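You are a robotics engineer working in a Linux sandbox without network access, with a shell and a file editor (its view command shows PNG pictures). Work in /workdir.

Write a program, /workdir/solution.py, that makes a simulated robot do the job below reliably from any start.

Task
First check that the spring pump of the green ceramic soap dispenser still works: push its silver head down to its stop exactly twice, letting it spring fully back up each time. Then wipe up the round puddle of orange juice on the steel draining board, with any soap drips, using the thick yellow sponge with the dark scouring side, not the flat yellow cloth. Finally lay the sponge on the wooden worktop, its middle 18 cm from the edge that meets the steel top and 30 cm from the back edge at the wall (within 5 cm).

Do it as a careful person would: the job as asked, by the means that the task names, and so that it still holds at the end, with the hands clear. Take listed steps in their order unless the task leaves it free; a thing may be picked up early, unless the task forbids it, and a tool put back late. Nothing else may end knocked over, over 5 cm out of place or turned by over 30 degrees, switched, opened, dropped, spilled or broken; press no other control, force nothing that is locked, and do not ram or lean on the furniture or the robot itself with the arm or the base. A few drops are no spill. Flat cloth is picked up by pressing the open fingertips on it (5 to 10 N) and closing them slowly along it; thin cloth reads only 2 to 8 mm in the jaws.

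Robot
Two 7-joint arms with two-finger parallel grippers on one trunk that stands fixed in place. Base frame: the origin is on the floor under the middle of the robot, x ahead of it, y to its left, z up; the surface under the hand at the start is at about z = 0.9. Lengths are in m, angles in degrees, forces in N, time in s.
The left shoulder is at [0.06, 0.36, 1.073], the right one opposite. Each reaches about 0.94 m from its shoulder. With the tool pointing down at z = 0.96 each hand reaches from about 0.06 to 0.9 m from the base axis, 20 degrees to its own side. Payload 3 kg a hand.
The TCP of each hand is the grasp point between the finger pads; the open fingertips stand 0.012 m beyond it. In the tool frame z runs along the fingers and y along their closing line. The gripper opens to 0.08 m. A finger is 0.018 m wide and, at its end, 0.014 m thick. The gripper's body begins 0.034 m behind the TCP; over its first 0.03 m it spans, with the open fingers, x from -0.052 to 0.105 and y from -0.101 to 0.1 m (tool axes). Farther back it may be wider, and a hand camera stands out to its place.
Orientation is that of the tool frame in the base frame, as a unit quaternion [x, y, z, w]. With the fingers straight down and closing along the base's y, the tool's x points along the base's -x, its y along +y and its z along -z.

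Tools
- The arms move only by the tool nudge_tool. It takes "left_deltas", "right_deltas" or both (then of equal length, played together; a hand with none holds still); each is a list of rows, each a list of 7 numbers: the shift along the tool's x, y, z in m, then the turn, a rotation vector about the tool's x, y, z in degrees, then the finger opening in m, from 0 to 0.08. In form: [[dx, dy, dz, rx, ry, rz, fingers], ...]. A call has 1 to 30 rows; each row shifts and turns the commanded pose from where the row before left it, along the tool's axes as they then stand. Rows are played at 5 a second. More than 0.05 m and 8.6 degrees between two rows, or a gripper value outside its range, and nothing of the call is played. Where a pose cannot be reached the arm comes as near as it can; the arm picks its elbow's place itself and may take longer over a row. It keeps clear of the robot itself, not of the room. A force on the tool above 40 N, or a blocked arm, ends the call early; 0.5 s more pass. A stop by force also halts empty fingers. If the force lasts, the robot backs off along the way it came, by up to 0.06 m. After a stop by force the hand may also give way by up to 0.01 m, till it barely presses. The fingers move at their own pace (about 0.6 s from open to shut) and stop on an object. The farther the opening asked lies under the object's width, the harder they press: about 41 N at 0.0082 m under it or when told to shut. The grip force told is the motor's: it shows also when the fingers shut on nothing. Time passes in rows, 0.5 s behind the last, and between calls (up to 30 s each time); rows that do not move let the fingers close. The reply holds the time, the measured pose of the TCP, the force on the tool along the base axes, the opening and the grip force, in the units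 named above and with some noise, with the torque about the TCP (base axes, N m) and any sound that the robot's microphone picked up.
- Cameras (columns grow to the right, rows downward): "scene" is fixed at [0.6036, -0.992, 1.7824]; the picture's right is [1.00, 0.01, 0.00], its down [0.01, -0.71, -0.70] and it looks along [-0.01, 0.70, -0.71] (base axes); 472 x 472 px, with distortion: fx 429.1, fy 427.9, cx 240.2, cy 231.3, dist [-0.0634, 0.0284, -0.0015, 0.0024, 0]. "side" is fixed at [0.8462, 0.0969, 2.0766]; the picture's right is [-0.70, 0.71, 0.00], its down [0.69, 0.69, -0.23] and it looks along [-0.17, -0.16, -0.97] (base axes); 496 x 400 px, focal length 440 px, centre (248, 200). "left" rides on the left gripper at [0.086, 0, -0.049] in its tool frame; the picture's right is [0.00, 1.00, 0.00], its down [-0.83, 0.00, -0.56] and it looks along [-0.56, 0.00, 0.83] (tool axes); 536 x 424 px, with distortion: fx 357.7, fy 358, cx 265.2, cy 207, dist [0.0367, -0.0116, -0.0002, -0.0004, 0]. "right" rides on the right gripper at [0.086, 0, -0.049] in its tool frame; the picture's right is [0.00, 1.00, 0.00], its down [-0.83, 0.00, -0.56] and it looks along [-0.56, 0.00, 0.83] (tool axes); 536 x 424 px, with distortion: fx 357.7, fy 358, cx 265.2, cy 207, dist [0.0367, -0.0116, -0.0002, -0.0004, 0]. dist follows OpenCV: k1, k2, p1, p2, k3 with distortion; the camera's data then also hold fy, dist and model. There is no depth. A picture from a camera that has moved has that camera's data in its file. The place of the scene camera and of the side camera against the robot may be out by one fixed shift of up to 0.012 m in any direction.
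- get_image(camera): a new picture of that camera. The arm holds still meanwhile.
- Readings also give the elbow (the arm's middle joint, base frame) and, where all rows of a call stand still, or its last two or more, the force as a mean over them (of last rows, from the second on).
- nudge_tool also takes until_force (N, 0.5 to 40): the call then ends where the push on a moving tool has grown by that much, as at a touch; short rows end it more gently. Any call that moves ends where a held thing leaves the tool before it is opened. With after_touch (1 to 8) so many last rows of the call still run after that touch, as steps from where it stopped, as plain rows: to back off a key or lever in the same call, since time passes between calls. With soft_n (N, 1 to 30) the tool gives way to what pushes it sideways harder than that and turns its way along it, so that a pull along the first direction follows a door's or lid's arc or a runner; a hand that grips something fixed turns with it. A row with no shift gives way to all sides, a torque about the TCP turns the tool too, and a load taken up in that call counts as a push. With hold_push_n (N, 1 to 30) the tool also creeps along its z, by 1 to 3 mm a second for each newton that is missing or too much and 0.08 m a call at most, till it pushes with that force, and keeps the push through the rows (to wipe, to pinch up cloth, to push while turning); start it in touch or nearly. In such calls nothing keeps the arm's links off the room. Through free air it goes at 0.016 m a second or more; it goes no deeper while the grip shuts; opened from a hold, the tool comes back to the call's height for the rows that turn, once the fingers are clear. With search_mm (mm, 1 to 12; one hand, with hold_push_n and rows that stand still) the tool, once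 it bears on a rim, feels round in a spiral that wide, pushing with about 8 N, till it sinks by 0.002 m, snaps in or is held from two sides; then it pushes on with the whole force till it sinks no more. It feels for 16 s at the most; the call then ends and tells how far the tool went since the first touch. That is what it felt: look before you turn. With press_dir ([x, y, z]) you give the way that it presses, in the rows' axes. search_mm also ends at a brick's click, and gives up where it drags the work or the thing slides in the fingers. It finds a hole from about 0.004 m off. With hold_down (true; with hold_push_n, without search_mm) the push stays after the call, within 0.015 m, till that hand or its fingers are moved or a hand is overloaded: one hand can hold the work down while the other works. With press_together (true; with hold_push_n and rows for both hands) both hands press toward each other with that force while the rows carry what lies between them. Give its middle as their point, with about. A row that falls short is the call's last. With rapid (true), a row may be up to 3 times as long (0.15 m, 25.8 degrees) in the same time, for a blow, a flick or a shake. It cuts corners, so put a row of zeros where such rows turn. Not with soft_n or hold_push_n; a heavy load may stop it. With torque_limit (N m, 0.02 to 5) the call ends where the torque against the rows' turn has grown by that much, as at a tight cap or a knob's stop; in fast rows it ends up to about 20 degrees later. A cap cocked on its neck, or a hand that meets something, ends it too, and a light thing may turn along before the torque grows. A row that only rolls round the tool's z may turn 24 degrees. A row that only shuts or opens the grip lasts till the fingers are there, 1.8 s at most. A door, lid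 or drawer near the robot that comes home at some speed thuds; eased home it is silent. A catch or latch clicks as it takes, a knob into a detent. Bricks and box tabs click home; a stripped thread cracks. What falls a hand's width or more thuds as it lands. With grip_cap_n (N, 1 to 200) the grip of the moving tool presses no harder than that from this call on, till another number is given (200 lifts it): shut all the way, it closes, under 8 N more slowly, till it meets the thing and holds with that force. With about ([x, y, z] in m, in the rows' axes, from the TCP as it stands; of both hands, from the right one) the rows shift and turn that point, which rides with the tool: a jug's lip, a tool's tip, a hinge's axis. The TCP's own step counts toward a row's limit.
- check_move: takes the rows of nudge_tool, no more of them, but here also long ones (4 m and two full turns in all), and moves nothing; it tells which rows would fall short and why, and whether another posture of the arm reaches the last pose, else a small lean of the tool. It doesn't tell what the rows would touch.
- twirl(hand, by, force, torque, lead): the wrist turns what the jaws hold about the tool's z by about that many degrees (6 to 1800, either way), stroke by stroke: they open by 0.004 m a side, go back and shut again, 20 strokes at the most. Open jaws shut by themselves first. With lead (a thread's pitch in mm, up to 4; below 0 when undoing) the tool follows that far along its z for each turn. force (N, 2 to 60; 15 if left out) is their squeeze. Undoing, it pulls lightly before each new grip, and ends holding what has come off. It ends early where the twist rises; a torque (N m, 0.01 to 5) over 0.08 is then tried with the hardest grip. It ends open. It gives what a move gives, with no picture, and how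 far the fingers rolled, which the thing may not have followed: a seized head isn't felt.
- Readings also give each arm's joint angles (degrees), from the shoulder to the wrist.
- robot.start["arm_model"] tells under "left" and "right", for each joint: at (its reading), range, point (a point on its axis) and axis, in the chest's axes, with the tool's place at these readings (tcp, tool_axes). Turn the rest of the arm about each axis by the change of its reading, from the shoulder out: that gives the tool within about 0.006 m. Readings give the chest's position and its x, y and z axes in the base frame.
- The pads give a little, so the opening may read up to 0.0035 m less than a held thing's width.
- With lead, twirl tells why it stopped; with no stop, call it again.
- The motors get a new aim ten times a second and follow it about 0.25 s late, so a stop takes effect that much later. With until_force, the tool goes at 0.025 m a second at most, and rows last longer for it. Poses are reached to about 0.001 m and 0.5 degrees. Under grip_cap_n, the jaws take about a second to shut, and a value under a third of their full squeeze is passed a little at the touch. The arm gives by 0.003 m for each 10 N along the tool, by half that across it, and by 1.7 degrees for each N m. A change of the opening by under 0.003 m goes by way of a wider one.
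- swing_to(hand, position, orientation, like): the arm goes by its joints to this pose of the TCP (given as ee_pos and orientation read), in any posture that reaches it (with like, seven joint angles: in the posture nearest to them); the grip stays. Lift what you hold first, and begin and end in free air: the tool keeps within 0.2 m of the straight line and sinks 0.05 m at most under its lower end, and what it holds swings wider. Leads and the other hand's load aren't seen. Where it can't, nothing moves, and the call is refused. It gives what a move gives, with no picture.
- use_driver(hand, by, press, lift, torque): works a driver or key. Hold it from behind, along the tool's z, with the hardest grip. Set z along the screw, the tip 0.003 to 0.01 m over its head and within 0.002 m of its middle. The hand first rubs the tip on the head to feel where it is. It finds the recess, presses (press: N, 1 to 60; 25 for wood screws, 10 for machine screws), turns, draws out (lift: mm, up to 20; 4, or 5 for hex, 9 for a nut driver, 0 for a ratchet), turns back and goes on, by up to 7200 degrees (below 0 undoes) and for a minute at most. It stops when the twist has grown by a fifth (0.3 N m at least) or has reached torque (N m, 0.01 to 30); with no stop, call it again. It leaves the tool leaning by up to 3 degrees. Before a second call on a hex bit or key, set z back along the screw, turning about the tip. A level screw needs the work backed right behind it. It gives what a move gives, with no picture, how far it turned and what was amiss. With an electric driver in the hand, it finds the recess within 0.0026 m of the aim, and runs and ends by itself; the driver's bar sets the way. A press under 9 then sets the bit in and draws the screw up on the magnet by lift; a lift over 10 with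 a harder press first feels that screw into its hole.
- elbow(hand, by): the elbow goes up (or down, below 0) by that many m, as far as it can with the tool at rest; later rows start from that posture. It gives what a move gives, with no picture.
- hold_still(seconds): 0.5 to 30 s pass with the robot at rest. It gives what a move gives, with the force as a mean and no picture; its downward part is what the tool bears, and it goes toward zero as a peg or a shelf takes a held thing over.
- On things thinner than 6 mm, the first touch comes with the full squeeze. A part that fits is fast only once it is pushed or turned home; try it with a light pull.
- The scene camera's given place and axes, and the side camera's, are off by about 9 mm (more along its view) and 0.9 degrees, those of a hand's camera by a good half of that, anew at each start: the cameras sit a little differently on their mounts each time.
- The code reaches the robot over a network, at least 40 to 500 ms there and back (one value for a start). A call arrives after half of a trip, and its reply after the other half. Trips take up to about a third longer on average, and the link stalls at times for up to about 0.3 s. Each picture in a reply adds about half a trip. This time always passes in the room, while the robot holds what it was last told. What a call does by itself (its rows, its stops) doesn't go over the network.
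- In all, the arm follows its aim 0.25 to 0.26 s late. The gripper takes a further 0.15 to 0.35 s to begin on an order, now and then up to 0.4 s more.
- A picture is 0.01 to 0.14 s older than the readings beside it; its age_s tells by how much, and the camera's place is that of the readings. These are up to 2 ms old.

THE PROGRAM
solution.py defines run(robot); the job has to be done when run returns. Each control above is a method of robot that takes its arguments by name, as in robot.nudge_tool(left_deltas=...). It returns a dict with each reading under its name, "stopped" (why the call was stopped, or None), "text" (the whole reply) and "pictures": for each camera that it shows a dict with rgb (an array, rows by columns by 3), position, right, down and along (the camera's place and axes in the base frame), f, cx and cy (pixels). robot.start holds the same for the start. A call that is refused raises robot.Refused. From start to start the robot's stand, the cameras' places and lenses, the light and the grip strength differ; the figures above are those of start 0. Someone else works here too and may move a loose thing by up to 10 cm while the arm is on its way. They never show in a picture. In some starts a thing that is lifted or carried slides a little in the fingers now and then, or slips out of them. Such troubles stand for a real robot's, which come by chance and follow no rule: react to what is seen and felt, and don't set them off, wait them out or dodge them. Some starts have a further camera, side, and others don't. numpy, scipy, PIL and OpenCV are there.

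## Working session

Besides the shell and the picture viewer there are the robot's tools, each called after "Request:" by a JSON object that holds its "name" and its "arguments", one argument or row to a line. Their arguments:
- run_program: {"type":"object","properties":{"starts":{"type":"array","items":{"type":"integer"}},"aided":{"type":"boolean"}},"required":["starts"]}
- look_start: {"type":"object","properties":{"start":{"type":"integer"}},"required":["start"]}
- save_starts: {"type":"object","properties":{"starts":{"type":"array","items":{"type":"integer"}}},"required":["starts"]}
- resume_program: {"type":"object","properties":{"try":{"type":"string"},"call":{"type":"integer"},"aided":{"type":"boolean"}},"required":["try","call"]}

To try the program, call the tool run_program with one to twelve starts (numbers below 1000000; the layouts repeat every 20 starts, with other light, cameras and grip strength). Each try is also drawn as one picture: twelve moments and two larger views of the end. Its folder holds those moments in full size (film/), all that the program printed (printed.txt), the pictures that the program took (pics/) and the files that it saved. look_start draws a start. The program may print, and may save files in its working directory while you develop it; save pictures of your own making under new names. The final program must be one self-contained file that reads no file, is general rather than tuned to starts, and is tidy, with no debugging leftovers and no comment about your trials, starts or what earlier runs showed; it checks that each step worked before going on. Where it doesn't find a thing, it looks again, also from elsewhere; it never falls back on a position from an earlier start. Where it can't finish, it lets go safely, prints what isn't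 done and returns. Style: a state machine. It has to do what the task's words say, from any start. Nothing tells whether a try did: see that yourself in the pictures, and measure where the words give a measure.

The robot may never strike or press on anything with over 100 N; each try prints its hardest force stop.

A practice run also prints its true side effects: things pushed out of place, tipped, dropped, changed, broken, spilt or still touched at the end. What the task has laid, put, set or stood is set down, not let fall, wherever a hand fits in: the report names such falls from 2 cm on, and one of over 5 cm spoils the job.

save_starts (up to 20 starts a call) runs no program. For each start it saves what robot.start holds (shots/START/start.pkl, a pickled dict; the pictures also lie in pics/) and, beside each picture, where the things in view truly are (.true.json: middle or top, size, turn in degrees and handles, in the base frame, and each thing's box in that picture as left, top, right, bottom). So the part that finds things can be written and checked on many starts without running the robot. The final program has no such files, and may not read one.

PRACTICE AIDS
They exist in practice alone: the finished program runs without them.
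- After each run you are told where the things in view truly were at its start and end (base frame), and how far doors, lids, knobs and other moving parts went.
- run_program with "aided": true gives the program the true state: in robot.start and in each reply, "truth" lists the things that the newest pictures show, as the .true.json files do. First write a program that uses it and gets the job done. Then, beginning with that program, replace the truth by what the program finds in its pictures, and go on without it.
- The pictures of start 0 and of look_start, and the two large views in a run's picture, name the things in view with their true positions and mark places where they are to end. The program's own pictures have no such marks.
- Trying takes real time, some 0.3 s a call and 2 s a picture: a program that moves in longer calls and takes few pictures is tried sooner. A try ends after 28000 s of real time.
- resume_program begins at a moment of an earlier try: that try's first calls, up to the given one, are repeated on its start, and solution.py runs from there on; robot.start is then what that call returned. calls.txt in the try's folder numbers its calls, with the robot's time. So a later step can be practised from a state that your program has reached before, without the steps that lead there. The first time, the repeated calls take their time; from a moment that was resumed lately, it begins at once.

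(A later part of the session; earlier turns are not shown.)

View /workdir/view/scene_0.png

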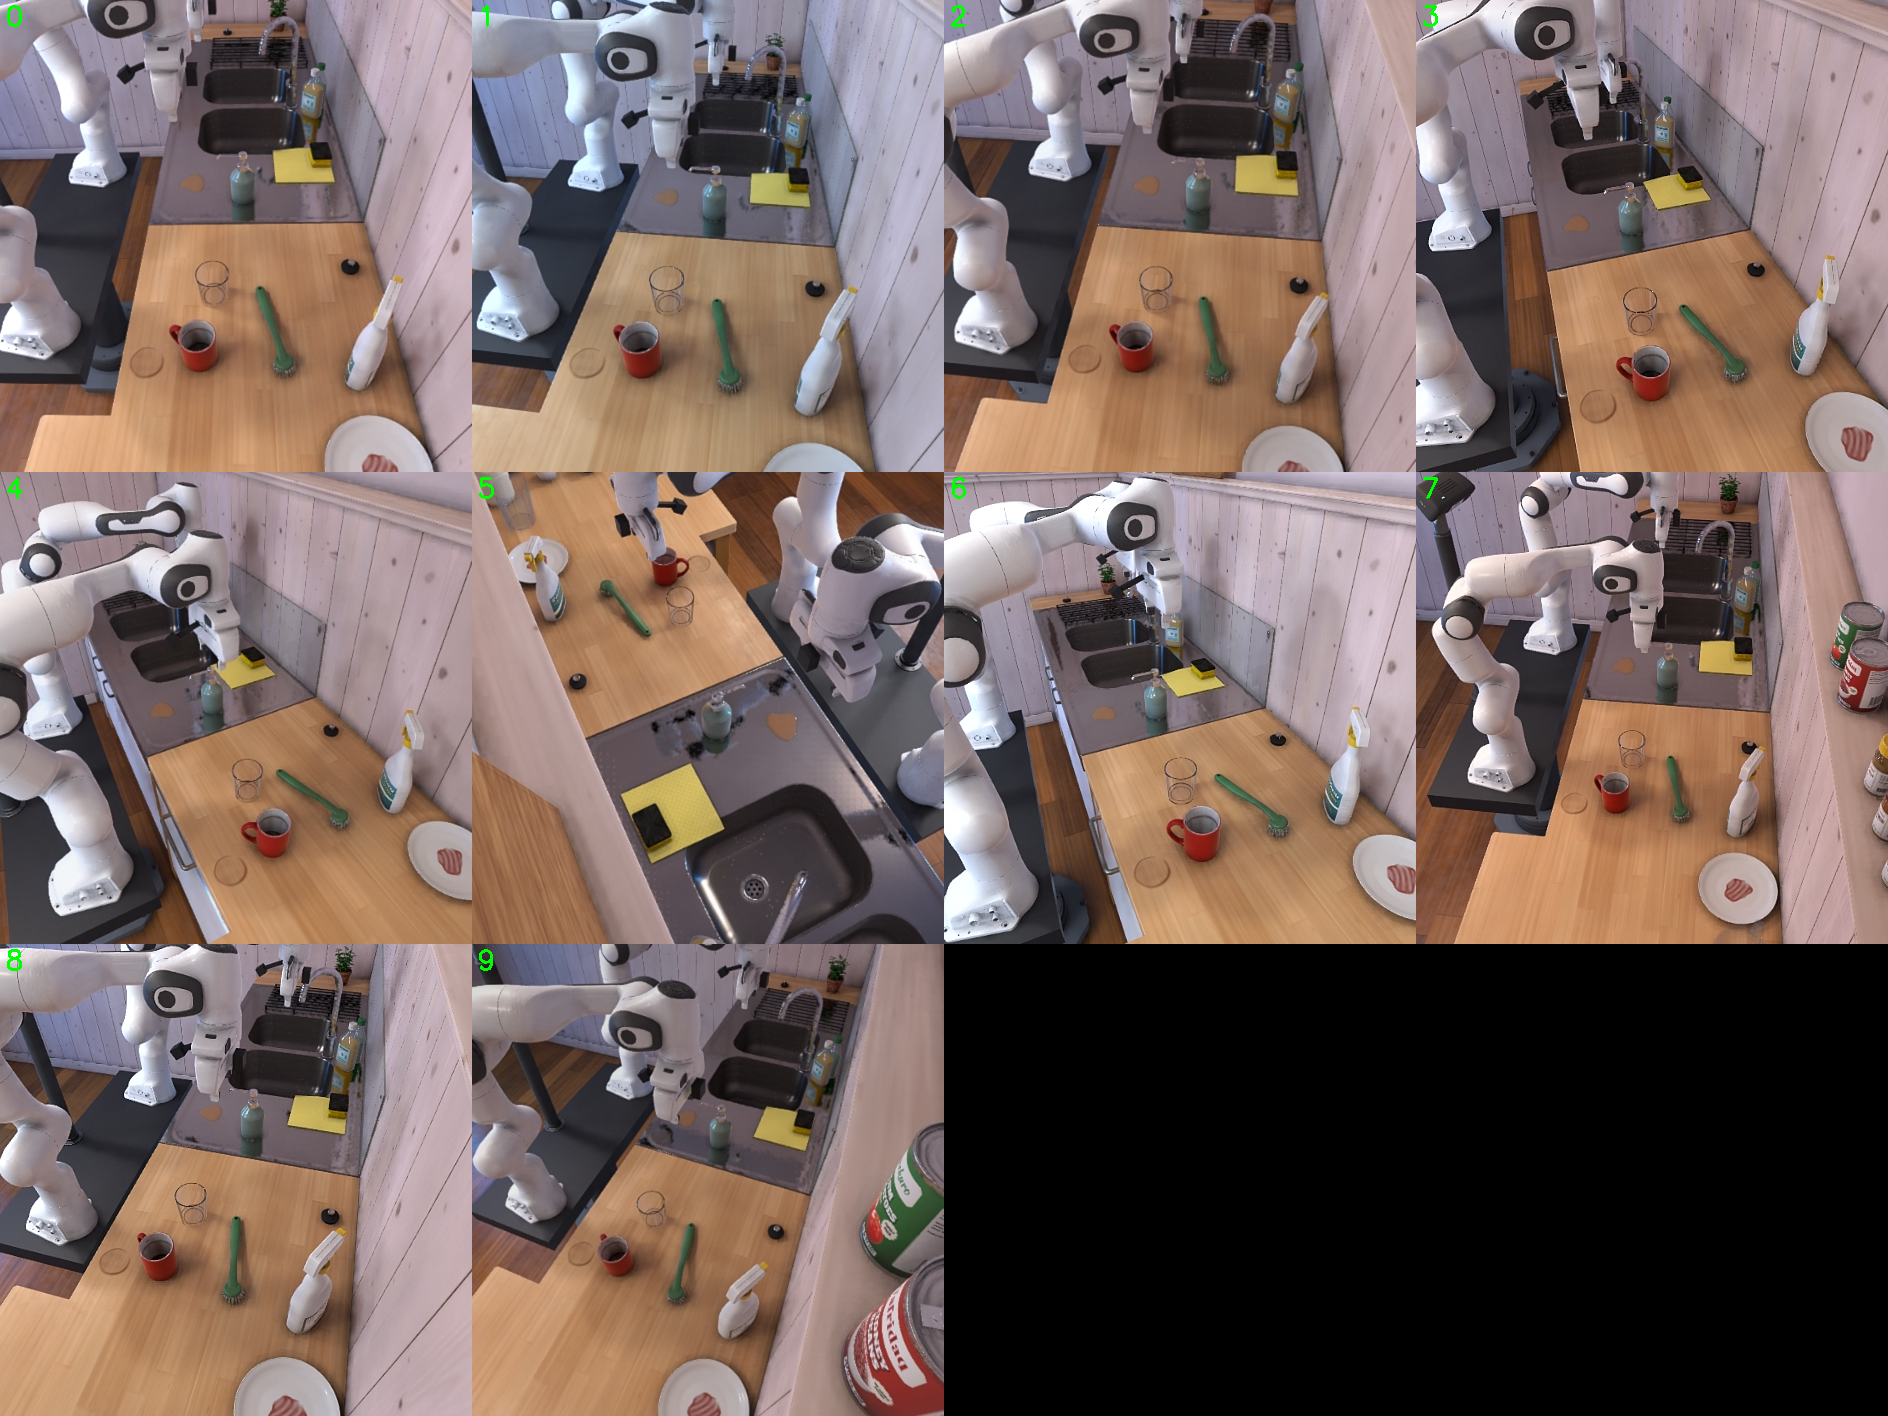

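View /workdir/view/left_0.png

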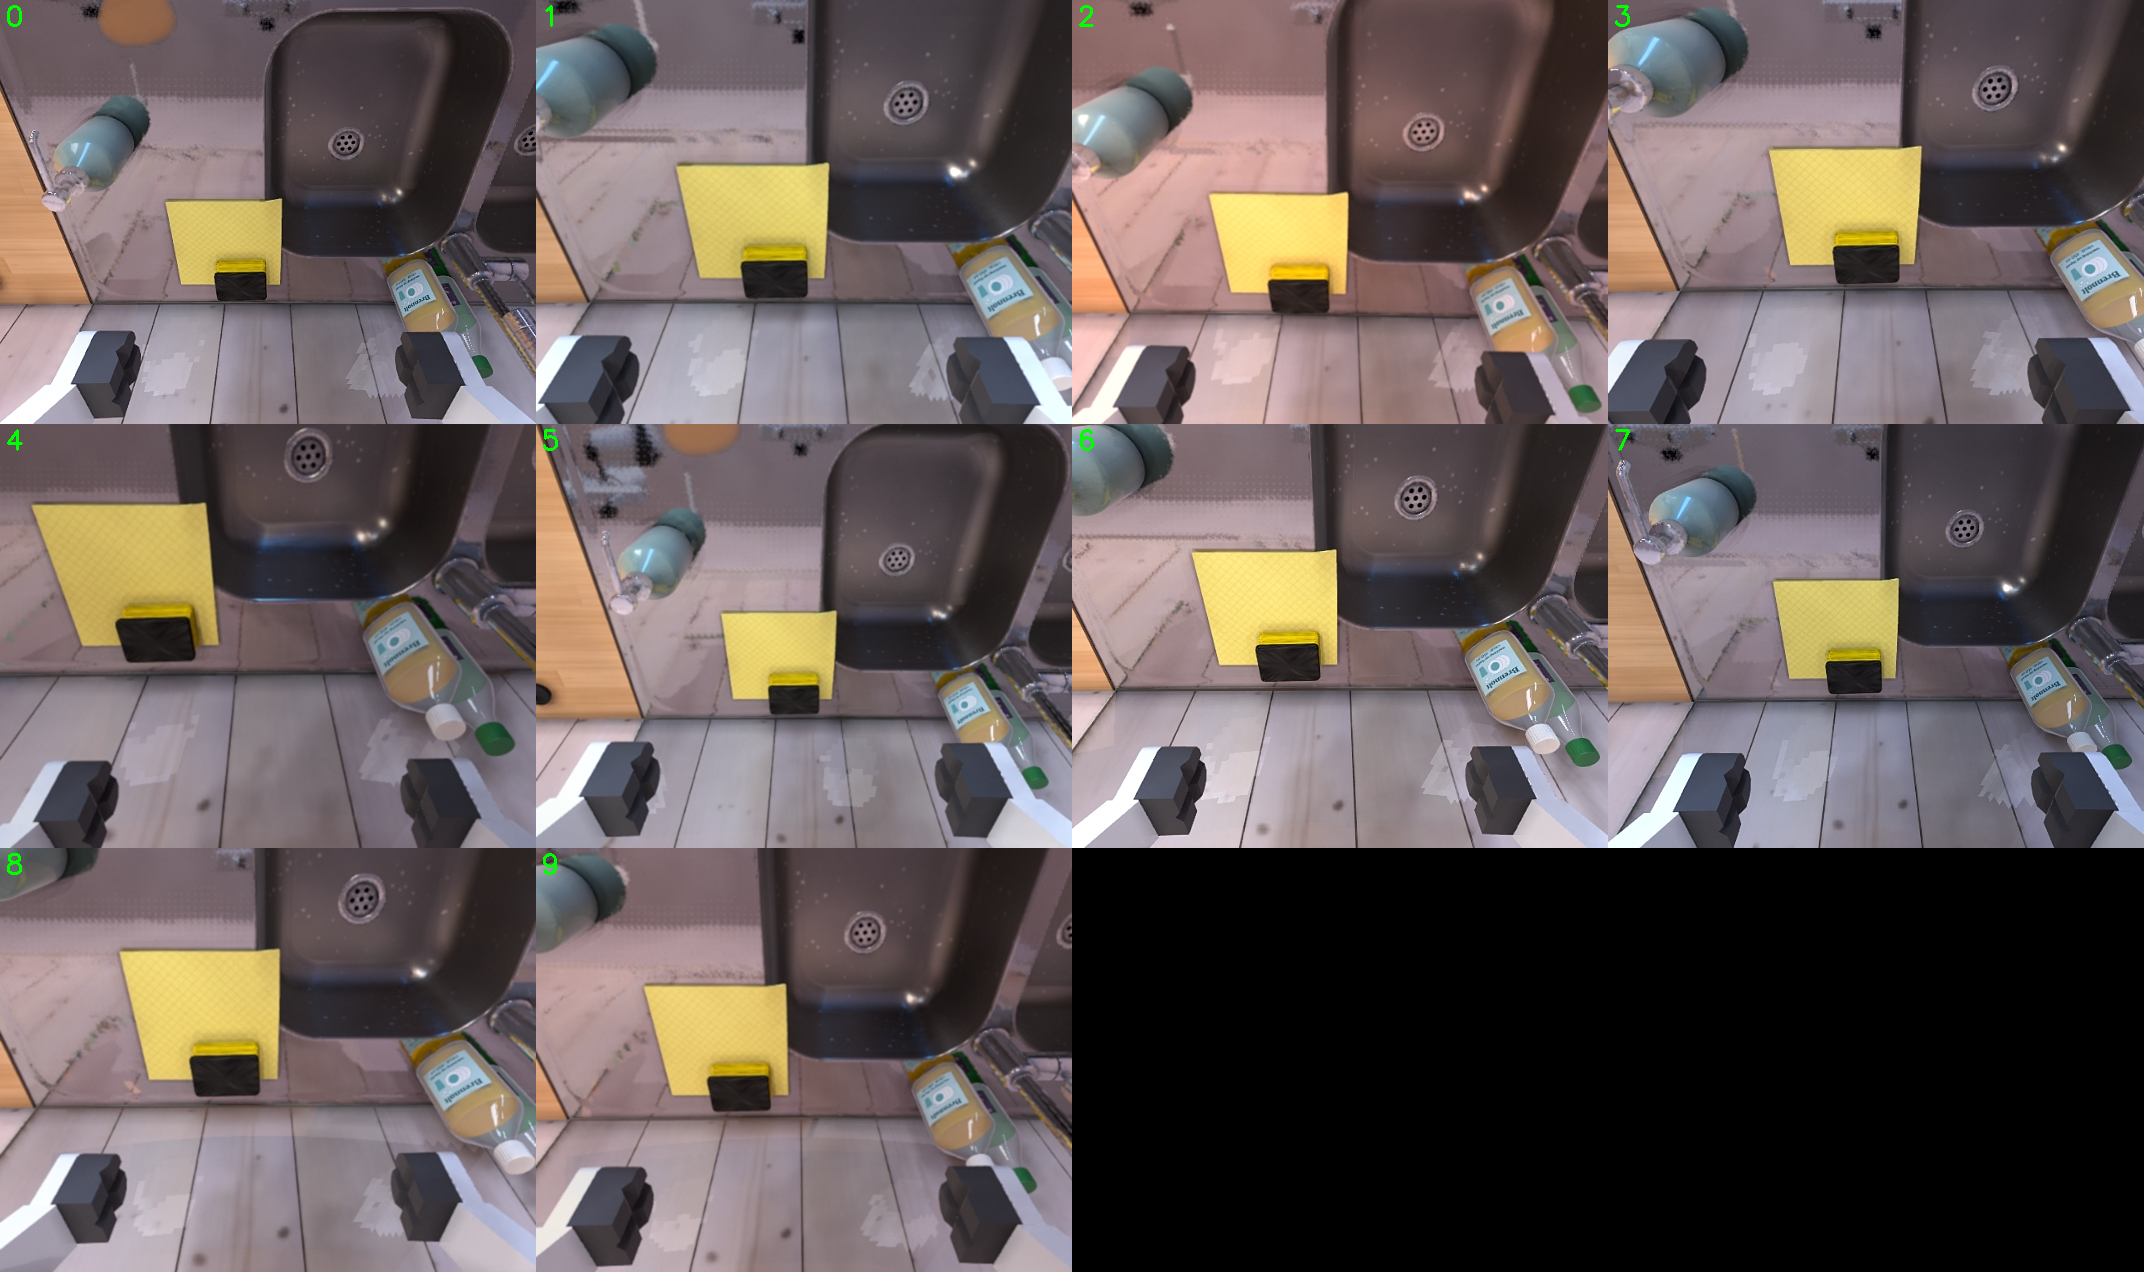

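```bash
mkdir -p /workdir/dev && cd /workdir/dev && cat > lib0.py <<'EOF'
import numpy as np, cv2, pickle
from scipy.spatial.transform import Rotation as Rot

def tool_frame(yaw=0., lean=0., lean_dir=0.):
    """fingers down, closing along y, turned by yaw; then fingertips leaned towards heading lean_dir"""
    R = Rot.from_euler('z', yaw, degrees=True) * Rot.from_quat([0, 1, 0, 0])
    a = np.radians(lean_dir)
    return Rot.from_rotvec(np.radians(lean) * np.array([np.sin(a), -np.cos(a), 0])) * R

class Bot:
    def __init__(s, robot):
        s.r = robot; s.last = robot.start; s.n = 0
        s.gap = {h: 0.08 for h in ('left', 'right')}
    def pose(s, h):
        return np.array(s.last[h + '_ee_pos']), Rot.from_quat(s.last[h + '_orientation'])
    def rows(s, h, way, step=0.04, turn=7., gap=None):
        p, R = s.pose(h); out = []
        g = s.gap[h] if gap is None else gap
        for q, Q in way:
            q = np.array(q, float); Q = R if Q is None else Q
            rv = (R.inv() * Q).as_rotvec()
            n = max(1, int(np.ceil(max(np.linalg.norm(q - p) / step, np.degrees(np.linalg.norm(rv)) / turn))))
            for i in range(n):
                Ri = R * Rot.from_rotvec(rv * i / n)
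                out.append([*Ri.inv().apply((q - p) / n), *np.degrees(rv / n), g])
            p, R = q, Q
        return [[float(v) for v in r] for r in out]
    def play(s, h, rows, **kw):
        for i in range(0, len(rows), 30):
            s.last = s.r.nudge_tool(**{h + '_deltas': rows[i:i + 30]}, **kw)
            s.gap[h] = rows[i:i + 30][-1][6]
            if s.last['stopped']: break
        return s.last
    def go(s, h, p, R=None, step=0.04, gap=None, **kw):
        s.play(h, s.rows(h, [(p, R)], step, gap=gap), **kw); s.say(h); return s.last
    def say(s, h, tag=''):
        l = s.last
        print(tag, 't', l['t'], h, l[h + '_ee_pos'], 'F', l[h + '_force'], 'T', l[h + '_wrist_torque'], 'gap', l[h + '_finger_gap'], l[h + '_gripper_force'], 'J', l[h + '_joint angles'], 'stop:', l['stopped'], list(l.get('pictures', {})))
    def look(s, cam, name):
        r = s.r.get_image(camera=cam)
        pic = r['pictures'][cam]
        pickle.dump({'pic': pic, 'truth': r.get('truth'), 'read': {k: v for k, v in s.last.items() if k not in ('pictures',)}}, open(name + '.pkl', 'wb'))
        cv2.imwrite(name + '.png', pic['rgb'][:, :, ::-1])
        return r
    def truth(s, name, r=None):
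        t = (r or s.last).get('truth') or []
        if isinstance(t, dict): t = t['things']
        for x in t:
            if x['name'] == name: return x
EOF
cat > e1.py <<'EOF'
def run(robot):
    b = Bot(robot)
    print(type(robot.start['truth']))
    head = np.array(b.truth('soap pump')['handles'][0])
    D = tool_frame()
    b.go('right', [0.35, -0.35, 1.3], D)
    print(b.last['text'])
    b.go('left', [0.40, head[1], 1.2], tool_frame(0, -15, 0))
    r = b.look('left', 'a0'); print(r['text']); print(r.keys())
    b.go('left', head + [-0.08, 0, 0.1], D)
    b.look('left', 'a1')
    b.go('left', head + [0, 0, 0.04], D, gap=0.0)
    b.look('left', 'a2')
    b.go('left', head + [0, 0, 0.015], D)
    for i in range(14):
        b.play('left', [[0, 0, 0.002, 0, 0, 0, 0]] + [[0, 0, 0, 0, 0, 0, 0]] * 3); b.say('left', 'dn')
        if abs(b.last['left_force'][2]) > 28: break
    print(b.last['text'])
    r = b.look('scene', 'a3'); print(b.truth('soap pump', r))
    b.go('left', head + [0, 0, 0.04], D, step=0.01)
    for i in range(3):
        r = b.look('scene', 'a4'); print(r.get('t'), b.truth('soap pump', r))
    b.go('left', head + [0, 0, -0.02], D, step=0.003, until_force=25)
    print(b.last['text'])
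    r = b.look('scene', 'a5'); print(b.truth('soap pump', r))
    b.go('left', head + [0, 0, 0.06], D, step=0.01)
    b.go('left', [0.40, head[1], 1.2], tool_frame(0, -15, 0), gap=0.08)
    b.look('left', 'a6')
    b.go('left', [0.42, head[1], 1.05], tool_frame(0, -5, 0), gap=0.08)
    b.look('left', 'a7')
    b.look('scene', 'a8')
EOF
cat lib0.py e1.py > ../solution.py
```

```text
(no output)
```

Request:
{"name": "run_program", "arguments": {
  "starts": [0],
  "aided": true
}}

```text
start 0: the program ran to its end; ended at 47 s after 35 calls; force stops 0; side effects: spilled 4 ml or g; picture: runs/002_start0/film.png
truly, at the start (base frame, m): soap pump middle [0.58, 0.02, 1.053], slid to -0.0 (shut 0.0, open 0.016); scouring sponge middle [0.857, 0.203, 0.924]; narrow wooden worktop top [0.62, -0.43, 0.9], turned -90.0 degrees; tap spout middle [0.748, 0.548, 1.173], turned to 35.1 degrees (shut 35.0, open -45.0); tumbler middle [0.52, -0.36, 0.946], turned -90.0 degrees; soap dispenser middle [0.595, 0.02, 0.96], turned -90.0 degrees
truly, at the end (base frame, m): soap pump middle [0.58, 0.02, 1.053], slid to -0.0 (shut 0.0, open 0.016); scouring sponge middle [0.857, 0.203, 0.924]; narrow wooden worktop top [0.62, -0.43, 0.9], turned -90.0 degrees; soap dispenser middle [0.595, 0.02, 0.96], turned -90.0 degrees; tumbler middle [0.52, -0.36, 0.946], turned -90.0 degrees; mug middle [0.48, -0.52, 0.947], turned 150.0 degrees; sponge cloth middle [0.797, 0.179, 0.899]
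truly, parts that move: soap pump slides from 0 (shut) to 16 (open) mm: -0 at the start, -0 to 16 on the way, -0 at the end; tap spout turns from 35 (shut) to -45 (open) degrees: 35.1 at the start, 35.1 to 35.1 on the way, 35.1 at the end
, 0.02, 0.01] gap 0.0 20.3 J [14.4, 14.9, 20.3, 96.6, -5.5, 69.7, 35.9] stop: None []
None {'name': 'soap pump', 'centre': [0.58, 0.02, 1.053], 'handles': [[0.595, 0.02, 1.062]], 'moves': 'slides', 'axis': [0.0, 0.0, -1.0], 'now': -0.0, 'shut_open': [0.0, 0.016]}
None {'name': 'soap pump', 'centre': [0.58, 0.02, 1.053], 'handles': [[0.595, 0.02, 1.062]], 'moves': 'slides', 'axis': [0.0, 0.0, -1.0], 'now': -0.0, 'shut_open': [0.0, 0.016]}
None {'name': 'soap pump', 'centre': [0.58, 0.02, 1.053], 'handles': [[0.595, 0.02, 1.062]], 'moves': 'slides', 'axis': [0.0, 0.0, -1.0], 'now': -0.0, 'shut_open': [0.0, 0.016]}
 t 39.6 left [0.5962, 0.0195, 1.0629] F [-2.5, 2.3, 9.6] T [0.04, 0.08, -0.03] gap 0.0 20.0 J [14.6, 16.2, 19.9, 99.5, -6.0, 65.1, 36.6] stop: stopped in row 18 (left hand): the force on the tool changed by as much as was asked; the commanded pose now lies on the row's line, as far along as the tool got []
t: 39.6
left_ee_pos: [0.5962, 0.0195, 1.0629]
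left_orientation: [-0.003, 1.0, -0.001, 0.002]
left_force: [-2.5, 2.3, 9.6]
left_wrist_torque: [0.04, 0.08, -0.03]
left_finger_gap: 0.0
left_gripper_force: 20.0
left_joint angles: [14.6, 16.2, 19.9, 99.5, -6.0, 65.1, 36.6]
left_elbow: [0.2095, 0.2917, 1.3516]
right_ee_pos: [0.3476, -0.3542, 1.2993]
right_orientation: [0.0, 1.0, 0.0, 0.0]
right_force: [1.0, -0.3, 0.6]
right_wrist_torque: [0.0, 0.04, -0.01]
right_finger_gap: 0.0801
right_gripper_force: 0.0
right_joint angles: [8.6, -44.8, -4.1, 124.1, -3.0, 100.5, 5.2]
right_elbow: [-0.099, -0.3889, 1.3567]
left joints allow a turn about the tool's z of: [270.0, -80.0]
chest position: [-0.0002, 0.0, 1.073]
chest axes: [[1.0, 0.0, 0.0001], [0.0, 1.0, 0.0], [-0.0001, 0.0, 1.0]]
stopped in row 18 (left hand): the force on the tool changed by as much as was asked; the commanded pose now lies on the row's line, as far along as the tool got
{'name': 'soap pump', 'centre': [0.581, 0.019, 1.042], 'handles': [[0.596, 0.019, 1.051]], 'moves': 'slides', 'axis': [0.0, 0.0, -1.0], 'now': 0.0114, 'shut_open': [0.0, 0.016]}
 t 42.0 left [0.5954, 0.0213, 1.1195] F [-0.3, -0.2, 0.0] T [0.0, 0.0, 0.0] gap 0.0 19.6 J [14.5, 14.4, 20.0, 93.4, -4.9, 73.3, 35.2] stop: None []
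 t 44.0 left [0.3998, 0.0183, 1.1991] F [0.7, -0.4, 0.5] T [-0.04, 0.07, 0.02] gap 0.0801 0.1 J [16.4, -8.1, 22.8, 106.7, 12.3, 92.3, 38.4] stop: None []
 t 46.1 left [0.418, 0.019, 1.0472] F [0.6, 0.2, 1.0] T [0.0, -0.04, -0.02] gap 0.0801 0.0 J [16.9, -5.9, 24.9, 127.7, 6.9, 61.9, 38.1] stop: None []
```

```bash
cd /workdir/runs/002_start0; ls . film pics; cut -c1-230 printed.txt | head -75; cat calls.txt | cut -c1-150 | head -12
```

```text
.:
a0.pkl
a0.png
a1.pkl
a1.png
a2.pkl
a2.png
a3.pkl
a3.png
a4.pkl
a4.png
a5.pkl
a5.png
a6.pkl
a6.png
a7.pkl
a7.png
a8.pkl
a8.png
calls.txt
film
film.png
pics
printed.txt
solution.py

film:
00_0s.png
01_6s.png
02_13s.png
03_25s.png
04_32s.png
05_32s.png
06_34s.png
07_35s.png
08_35s.png
09_46s.png
10_47s.png
11_47s.png

pics:
000_left.json
000_left.png
000_right.json
000_right.png
000_scene.json
000_scene.png
000_side.json
000_side.png
003_left.json
003_left.png
006_left.json
006_left.png
008_left.json
008_left.png
028_scene.json
028_scene.png
030_scene.json
030_scene.png
031_scene.json
031_scene.png
032_scene.json
032_scene.png
034_scene.json
034_scene.png
037_left.json
037_left.png
040_left.json
040_left.png
041_scene.json
041_scene.png
<class 'list'>
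 t 1.9 right [0.3475, -0.3539, 1.2987] F [0.0, 0.5, 1.3] T [-0.01, -0.02, 0.02] gap 0.0801 0.1 J [8.7, -44.9, -4.2, 124.3, -2.8, 100.4, 5.1] stop: None []
t: 1.9
left_ee_pos: [0.4752, 0.2493, 1.3264]
left_orientation: [0.0, 1.0, 0.0, 0.0]
left_force: [1.0, -0.4, -0.2]
left_wrist_torque: [-0.03, 0.05, 0.0]
left_finger_gap: 0.0799
left_gripper_force: 0.1
left_joint angles: [6.5, -19.6, 6.4, 101.4, 2.2, 98.1, 12.9]
left_elbow: [0.0298, 0.3522, 1.398]
right_ee_pos: [0.3475, -0.3539, 1.2987]
right_orientation: [-0.001, 1.0, 0.002, 0.001]
right_force: [0.0, 0.5, 1.3]
right_wrist_torque: [-0.01, -0.02, 0.02]
right_finger_gap: 0.0801
right_gripper_force: 0.1
right_joint angles: [8.7, -44.9, -4.2, 124.3, -2.8, 100.4, 5.1]
right_elbow: [-0.1015, -0.3918, 1.3566]
right joints allow a turn about the tool's z of: [250.0, -340.0]
chest position: [0.0, 0.0002, 1.073]
chest axes: [[1.0, 0.0, -0.0001], [0.0, 1.0, -0.0002], [0.0001, 0.0002, 1.0]]
 t 4.1 left [0.3975, 0.02, 1.1996] F [0.4, 0.2, -0.2] T [-0.01, -0.01, -0.01] gap 0.0799 0.2 J [16.1, -8.3, 23.0, 106.7, 12.5, 92.8, 38.0] stop: None []
taken
dict_keys(['stopped', 'text', 'taken', 'truth', 'pictures'])
 t 6.2 left [0.5168, 0.018, 1.1613] F [0.5, -0.6, 0.0] T [0.03, 0.0, 0.04] gap 0.0799 0.2 J [14.6, 1.8, 22.4, 103.0, -0.4, 75.7, 37.1] stop: None []
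 t 8.0 left [0.5946, 0.0228, 1.1013] F [-1.4, 0.0, 0.9] T [0.05, -0.02, -0.04] gap 0.0 19.7 J [13.9, 14.3, 20.5, 96.5, -5.2, 69.8, 35.5] stop: None []
 t 9.4 left [0.5943, 0.0192, 1.0769] F [0.3, -0.1, 0.6] T [-0.01, 0.04, 0.07] gap 0.0 19.3 J [14.4, 15.7, 20.3, 98.0, -5.9, 67.5, 36.3] stop: None []
dn t 11.0 left [0.5956, 0.0196, 1.0758] F [1.6, -0.4, 0.3] T [0.02, -0.01, -0.01] gap 0.0 19.6 J [14.4, 15.9, 20.3, 97.9, -6.0, 67.4, 36.2] stop: None []
dn t 12.6 left [0.5955, 0.0195, 1.0743] F [-0.2, -0.5, 2.8] T [0.0, 0.01, 0.01] gap 0.0 20.0 J [14.4, 15.9, 20.3, 98.1, -6.0, 67.2, 36.2] stop: None []
dn t 14.2 left [0.5956, 0.0192, 1.0739] F [0.0, 2.3, 4.8] T [0.06, -0.01, 0.0] gap 0.0 20.1 J [14.4, 16.0, 20.3, 98.0, -6.1, 67.2, 36.4] stop: None []
dn t 15.8 left [0.5959, 0.0194, 1.0719] F [-1.0, 1.2, 5.3] T [0.01, -0.03, 0.01] gap 0.0 19.8 J [14.4, 16.0, 20.3, 98.3, -6.1, 66.9, 36.3] stop: None []
dn t 17.4 left [0.5958, 0.019, 1.0713] F [-1.1, 1.3, 5.9] T [0.02, 0.02, -0.01] gap 0.0 20.3 J [14.4, 16.1, 20.3, 98.2, -6.2, 66.8, 36.4] stop: None []
dn t 18.9 left [0.5959, 0.0187, 1.0695] F [-0.4, 2.5, 5.9] T [0.04, -0.01, 0.0] gap 0.0 20.2 J [14.5, 16.3, 20.3, 98.4, -6.2, 66.6, 36.4] stop: None []
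dn t 20.5 left [0.5958, 0.0192, 1.0682] F [-0.8, 1.1, 5.7] T [0.05, 0.02, 0.0] gap 0.0 20.1 J [14.4, 16.2, 20.2, 98.6, -6.2, 66.4, 36.4] stop: None []
dn t 22.1 left [0.5962, 0.0179, 1.0674] F [-0.1, 2.3, 7.5] T [0.06, 0.01, 0.03] gap 0.0 19.5 J [14.5, 16.5, 20.2, 98.4, -6.3, 66.3, 36.6] stop: None []
dn t 23.7 left [0.5959, 0.0183, 1.0655] F [-0.2, 2.7, 8.0] T [0.01, 0.01, -0.03] gap 0.0 20.2 J [14.5, 16.4, 20.2, 98.7, -6.3, 66.0, 36.6] stop: None []
dn t 25.2 left [0.5963, 0.0178, 1.0634] F [-1.9, 1.8, 8.9] T [0.01, 0.08, -0.05] gap 0.0 19.9 J [14.6, 16.6, 20.2, 98.8, -6.4, 65.8, 36.6] stop: None []
dn t 26.8 left [0.596, 0.0186, 1.0623] F [-0.5, 2.4, 9.5] T [0.01, 0.04, 0.01] gap 0.0 19.9 J [14.5, 16.6, 20.2, 99.0, -6.4, 65.6, 36.5] stop: None []
dn t 28.4 left [0.5963, 0.018, 1.0607] F [-1.4, 2.9, 11.4] T [0.07, 0.05, 0.0] gap 0.0 20.0 J [14.6, 16.7, 20.2, 99.1, -6.4, 65.4, 36.6] stop: None []
dn t 30.0 left [0.5965, 0.0185, 1.0594] F [-3.4, 3.6, 11.0] T [0.07, 0.02, -0.02] gap 0.0 20.0 J [14.5, 16.7, 20.1, 99.3, -6.4, 65.2, 36.6] stop: None []
dn t 31.6 left [0.5961, 0.0186, 1.0583] F [-2.0, 2.5, 12.5] T [0.06, 0.1, -0.01] gap 0.0 19.2 J [14.5, 16.7, 20.1, 99.4, -6.4, 64.9, 36.5] stop: None []
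t: 31.6
left_ee_pos: [0.5961, 0.0186, 1.0583]
left_orientation: [0.001, 1.0, 0.001, 0.001]
left_force: [-2.0, 2.5, 12.5]
left_mean force: [-2.77, 2.7, 13.04]
left_wrist_torque: [0.06, 0.1, -0.01]
left_finger_gap: 0.0
left_gripper_force: 19.2
left_joint angles: [14.5, 16.7, 20.1, 99.4, -6.4, 64.9, 36.5]
left_elbow: [0.2126, 0.289, 1.3528]
right_ee_pos: [0.3473, -0.3542, 1.2994]
right_orientation: [0.0, 1.0, 0.0, 0.0]
right_force: [-0.1, 0.7, -0.4]
right_mean force: [0.07, 0.23, -0.28]
right_wrist_torque: [0.0, 0.01, 0.01]
right_finger_gap: 0.0801
right_gripper_force: 0.0
right_joint angles: [8.6, -44.8, -4.1, 124.1, -3.0, 100.5, 5.2]
right_elbow: [-0.099, -0.3889, 1.3567]
left joints allow a turn about the tool's z of: [270.0, -80.0]
chest position: [-0.0004, 0.0001, 1.073]
chest axes: [[1.0, 0.0, 0.0003], [0.0, 1.0, -0.0001], [-0.0003, 0.0001, 1.0]]
{'name': 'soap pump', 'centre': [0.58, 0.019, 1.037], 'handles': [[0.596, 0.019, 1.046]], 'moves': 'slides', 'axis': [0.0, 0.0, -1.0], 'now': 0.016, 'shut_open': [0.0, 0.016]}
 t 33.8 left [0.594, 0.0204, 1.0937] F [-0.7, -0.7, -0.5] T [0.0, 0.02, 0.01] gap 0.0 20.3 J [14.4, 14.9, 20.3, 96.6, -5.5, 69.7, 35.9] stop: None []
None {'name': 'soap pump', 'centre': [0.58, 0.02, 1.053], 'handles': [[0.595, 0.02, 1.062]], 'moves': 'slides', 'axis': [0.0, 0.0, -1.0], 'now': -0.0, 'shut_open': [0.0, 0.016]}
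None {'name': 'soap pump', 'centre': [0.58, 0.02, 1.053], 'handles': [[0.595, 0.02, 1.062]], 'moves': 'slides', 'axis': [0.0, 0.0, -1.0], 'now': -0.0, 'shut_open': [0.0, 0.016]}
None {'name': 'soap pump', 'centre': [0.58, 0.02, 1.053], 'handles': [[0.595, 0.02, 1.062]], 'moves': 'slides', 'axis': [0.0, 0.0, -1.0], 'now': -0.0, 'shut_open': [0.0, 0.016]}
 t 39.6 left [0.5962, 0.0195, 1.0629] F [-2.5, 2.3, 9.6] T [0.04, 0.08, -0.03] gap 0.0 20.0 J [14.6, 16.2, 19.9, 99.5, -6.0, 65.1, 36.6] stop: stopped in row 18 (left hand): the force on the tool changed by as much as was asked; t
t: 39.6
left_ee_pos: [0.5962, 0.0195, 1.0629]
left_orientation: [-0.003, 1.0, -0.001, 0.002]
left_force: [-2.5, 2.3, 9.6]
left_wrist_torque: [0.04, 0.08, -0.03]
1 1.9 s nudge_tool
2 4.1 s nudge_tool
3 4.4 s get_image
4 6.2 s nudge_tool
5 6.4 s get_image
6 8.0 s nudge_tool
7 8.3 s get_image
8 9.4 s nudge_tool
9 11.0 s nudge_tool
10 12.6 s nudge_tool
11 14.2 s nudge_tool
12 15.8 s nudge_tool
```

```bash
cd /workdir/runs/002_start0; cat > /workdir/dev/mont.py <<'EOF'
import sys,cv2,numpy as np
def mont(files,out,cols=3,scale=1.0,labels=None):
    ims=[cv2.imread(f) if isinstance(f,str) else f for f in files]
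    h=max(i.shape[0] for i in ims); w=max(i.shape[1] for i in ims)
    T=[]
    for k,i in enumerate(ims):
        c=np.zeros((h,w,3),np.uint8); c[:i.shape[0],:i.shape[1]]=i
        c=cv2.resize(c,None,fx=scale,fy=scale,interpolation=cv2.INTER_AREA if scale<1 else cv2.INTER_CUBIC)
        lab=labels[k] if labels else (files[k].split('/')[-1][:-4] if isinstance(files[k],str) else str(k))
        cv2.putText(c,str(lab),(3,14),0,0.5,(0,255,0),1); T.append(c)
    while len(T)%cols: T.append(T[0]*0)
    cv2.imwrite(out,np.vstack([np.hstack(T[r:r+cols]) for r in range(0,len(T),cols)]))
if __name__=='__main__':
    mont(sys.argv[4:],'/workdir/view/'+sys.argv[1]+'.png',int(sys.argv[2]),float(sys.argv[3]))
EOF
python3 /workdir/dev/mont.py m 3 1 a0.png a1.png a2.png a6.png a7.png a8.png
```

```text
(no output)
```

View /workdir/view/m.png

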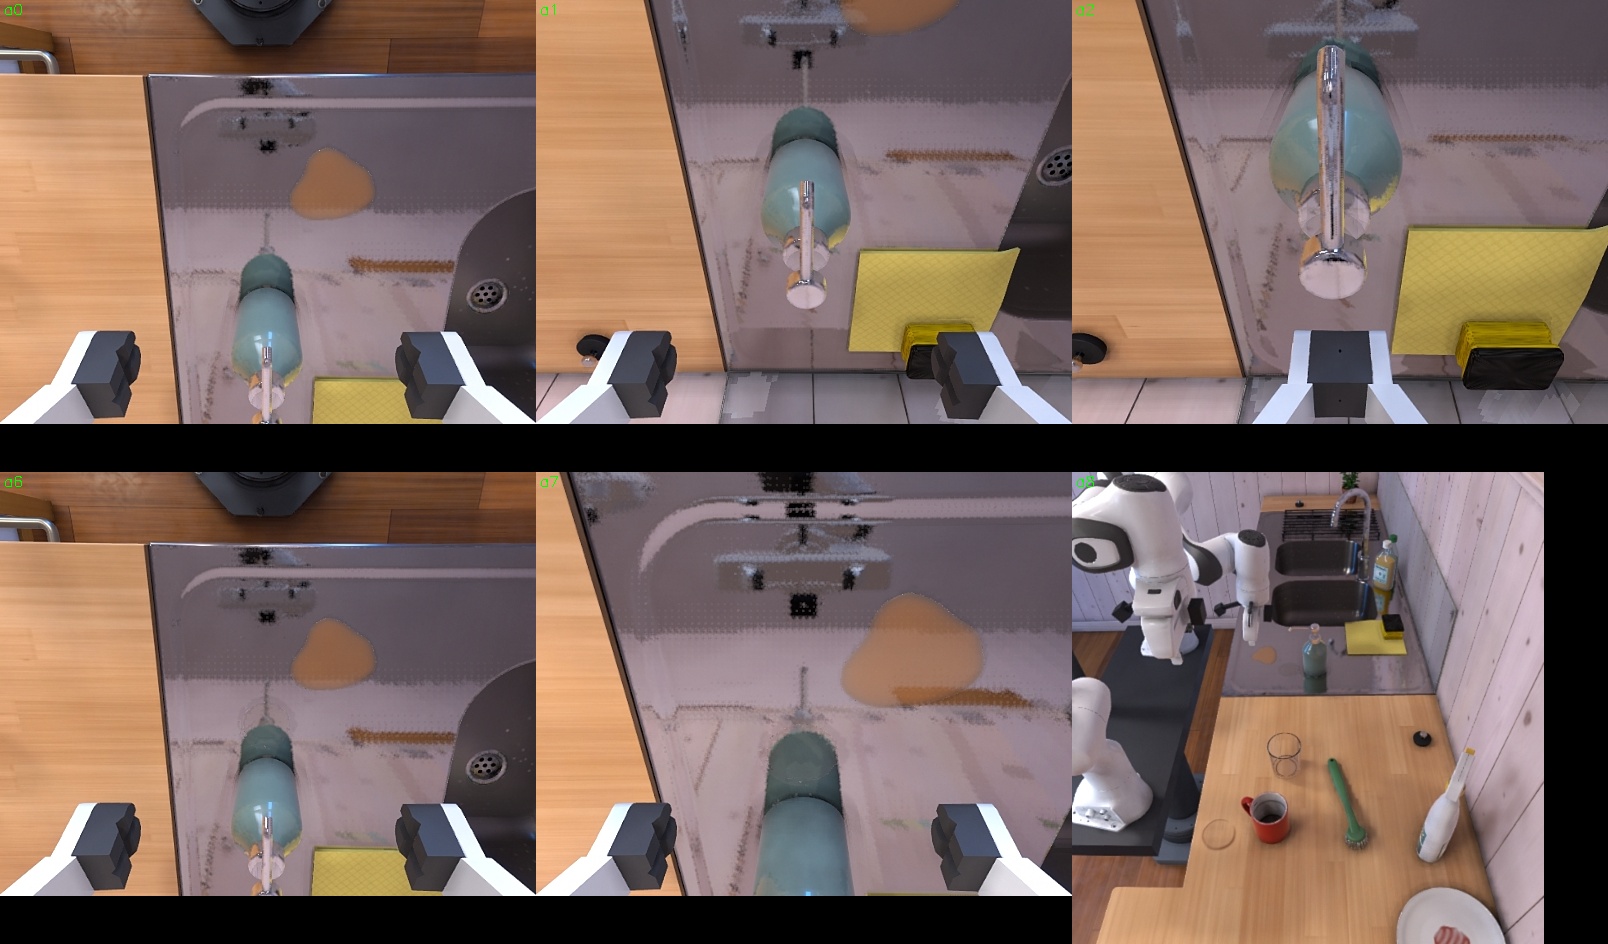

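```bash
cd /workdir/runs/002_start0; cat > /workdir/dev/camlib.py <<'EOF'
import numpy as np, cv2, pickle
def K(p): return np.array([[p['f'],0,p['cx']],[0,p.get('fy',p['f']),p['cy']],[0,0,1.]])
def D(p): return np.array(p.get('dist',[0]*5),float)
def axes(p): return np.array([p['right'],p['down'],p['along']],float)
def project(p,P):
    P=np.asarray(P,float); c=(P.reshape(-1,3)-p['position'])@axes(p).T
    x,y=c[:,0]/c[:,2],c[:,1]/c[:,2]; k1,k2,p1,p2,k3=D(p); r=x*x+y*y; f=1+k1*r+k2*r*r+k3*r**3
    u=x*f+2*p1*x*y+p2*(r+2*x*x); v=y*f+p1*(r+2*y*y)+2*p2*x*y
    return np.stack([u*p['f']+p['cx'],v*p.get('fy',p['f'])+p['cy']],1).reshape(P.shape[:-1]+(2,))
def rays(p,uv):
    n=cv2.undistortPoints(np.asarray(uv,float).reshape(-1,1,2),K(p),D(p)).reshape(-1,2)
    return np.c_[n,np.ones(len(n))]@axes(p)
def onplane(p,uv,z):
    d=rays(p,uv); return p['position']+d*((z-p['position'][2])/d[:,2])[:,None]
def ortho(p,x0,x1,y0,y1,z=0.897,res=0.001):
    X,Y=np.meshgrid(np.arange(x0,x1,res),np.arange(y0,y1,res),indexing='ij')
    uv=project(p,np.stack([X,Y,X*0+z],-1)).astype(np.float32)
    return cv2.remap(p['rgb'],uv[...,0],uv[...,1],cv2.INTER_CUBIC)
def load(f): return pickle.load(open(f,'rb'))
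EOF
python3 -c "
import sys; sys.path.insert(0,'/workdir/dev')
from camlib import *; from mont import mont
ims=[]
for n in ['a0','a6','a7']:
    p=load(n+'.pkl')['pic']
    o=ortho(p,0.33,0.65,-0.12,0.16,res=0.0005)[:,:,::-1].copy()
    for x in np.arange(0.35,0.65,0.05): cv2.putText(o,'%.2f'%x,(0,int((x-0.33)/0.0005)),0,0.4,(255,255,0)); cv2.line(o,(0,int((x-0.33)/0.0005)),(12,int((x-0.33)/0.0005)),(255,255,0))
    for y in np.arange(-0.1,0.16,0.05): cv2.putText(o,'%.2f'%y,(int((y+0.12)/0.0005),635),0,0.4,(255,255,0)); cv2.line(o,(int((y+0.12)/0.0005),615),(int((y+0.12)/0.0005),640),(255,255,0))
    ims.append(o)
mont(ims,'/workdir/view/m.png',3)
"
```

```text
(no output)
```

View /workdir/view/m.png

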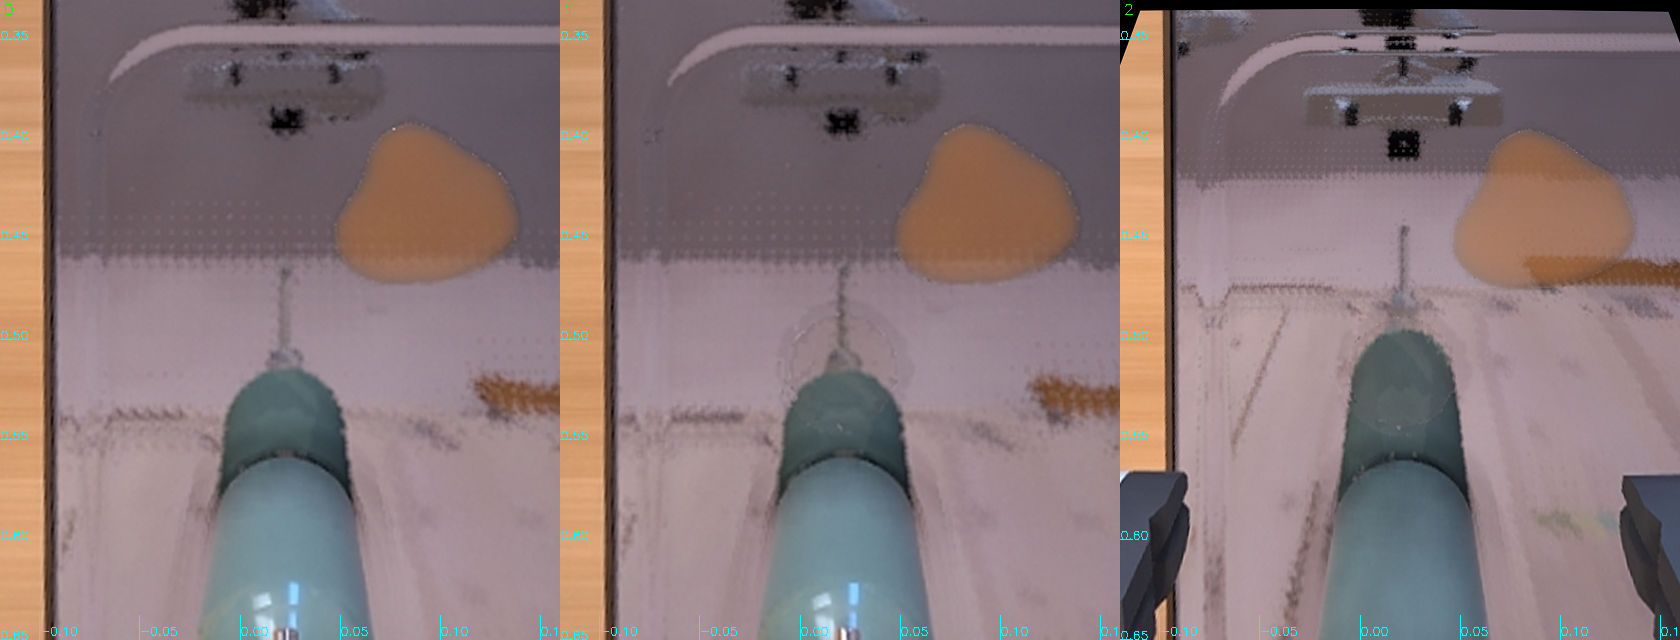

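```bash
cd /workdir/dev && cat >> lib0.py <<'EOF'

def grip_frame(yaw, pitch=0., roll=0.):
    """yaw about vertical; pitch leans the body to the camera side; roll leans about tool x"""
    return Rot.from_euler('z', yaw, degrees=True) * Rot.from_quat([0, 1, 0, 0]) * Rot.from_euler('XY', [roll, pitch], degrees=True)
EOF
python3 -c "
exec(open('lib0.py').read())
np.set_printoptions(precision=3,suppress=True)
print(grip_frame(0,20,0).as_matrix()); print(grip_frame(-90,20,0).as_matrix());print(grip_frame(-90,0,-20).as_matrix()); print(grip_frame(-90,15,-20).as_matrix())
"
cat > e2.py <<'EOF'
def run(robot):
    b = Bot(robot)
    c = np.array(b.truth('scouring sponge')['centre'])
    b.go('right', [0.35, -0.35, 1.3], tool_frame())
    b.go('left', [c[0] - 0.12, c[1], 1.10], tool_frame(0, 0, 0))
    b.look('left', 'b0')
    for pitch in (0, 15):
      for roll in (0, -10, -15, -20, -25, -30):
        R = grip_frame(-90, pitch, roll)
        p, Q = b.pose('left')
        rows = b.rows('left', [(c + [0, 0, 0.0], R)], step=0.04)
        r = robot.check_move(left_deltas=rows); print(pitch, roll, r['text'][:300])
    R = grip_frame(-90, 15, -22)
    b.go('left', c + [-0.05, 0.04, 0.15], R)
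    b.look('left', 'b1'); b.look('scene', 'b2'); b.look('side', 'b3')
    z = R.apply([0, 0, 1])
    g = c + [0, 0, 0.004]
    b.go('left', g + [0, 0, 0.05], R, step=0.02, until_force=6)
    b.look('left', 'b4')
    b.go('left', g, R, step=0.005, until_force=6)
    b.look('left', 'b5'); b.look('scene', 'b6')
    for gap in (0.06, 0.05, 0.04, 0.03):
        b.play('left', [[0, 0, 0, 0, 0, 0, gap]] * 3); b.say('left', 'grip')
    r = b.look('left', 'b7'); print(b.truth('scouring sponge', r))
    b.go('left', g + [-0.01, 0, 0.06], R, step=0.01)
    r = b.look('left', 'b8'); print(b.truth('scouring sponge', r))
    b.go('left', [0.65, 0.2, 1.05], grip_frame(-90, 15, 0), step=0.02)
    r = b.look('left', 'b9'); print(b.truth('scouring sponge', r))
    b.go('left', [0.45, 0.15, 1.0], grip_frame(0, 15, 0), step=0.02)
    r = b.look('left', 'b10'); print(b.truth('scouring sponge', r))
    b.look('scene', 'b11')
EOF
cat lib0.py e2.py > ../solution.py
```

```text
[[-0.94   0.    -0.342]
 [ 0.     1.     0.   ]
 [ 0.342  0.    -0.94 ]]
[[-0.     1.    -0.   ]
 [ 0.94   0.     0.342]
 [ 0.342 -0.    -0.94 ]]
[[-0.     0.94   0.342]
 [ 1.     0.     0.   ]
 [ 0.     0.342 -0.94 ]]
[[-0.089  0.94   0.33 ]
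 [ 0.966  0.     0.259]
 [ 0.243  0.342 -0.908]]
```

```bash
cd /workdir/dev && sed -i "s/\[roll, pitch\], degrees/[roll, -pitch], degrees/" lib0.py && cat lib0.py e2.py > ../solution.py
```

```text
(no output)
```

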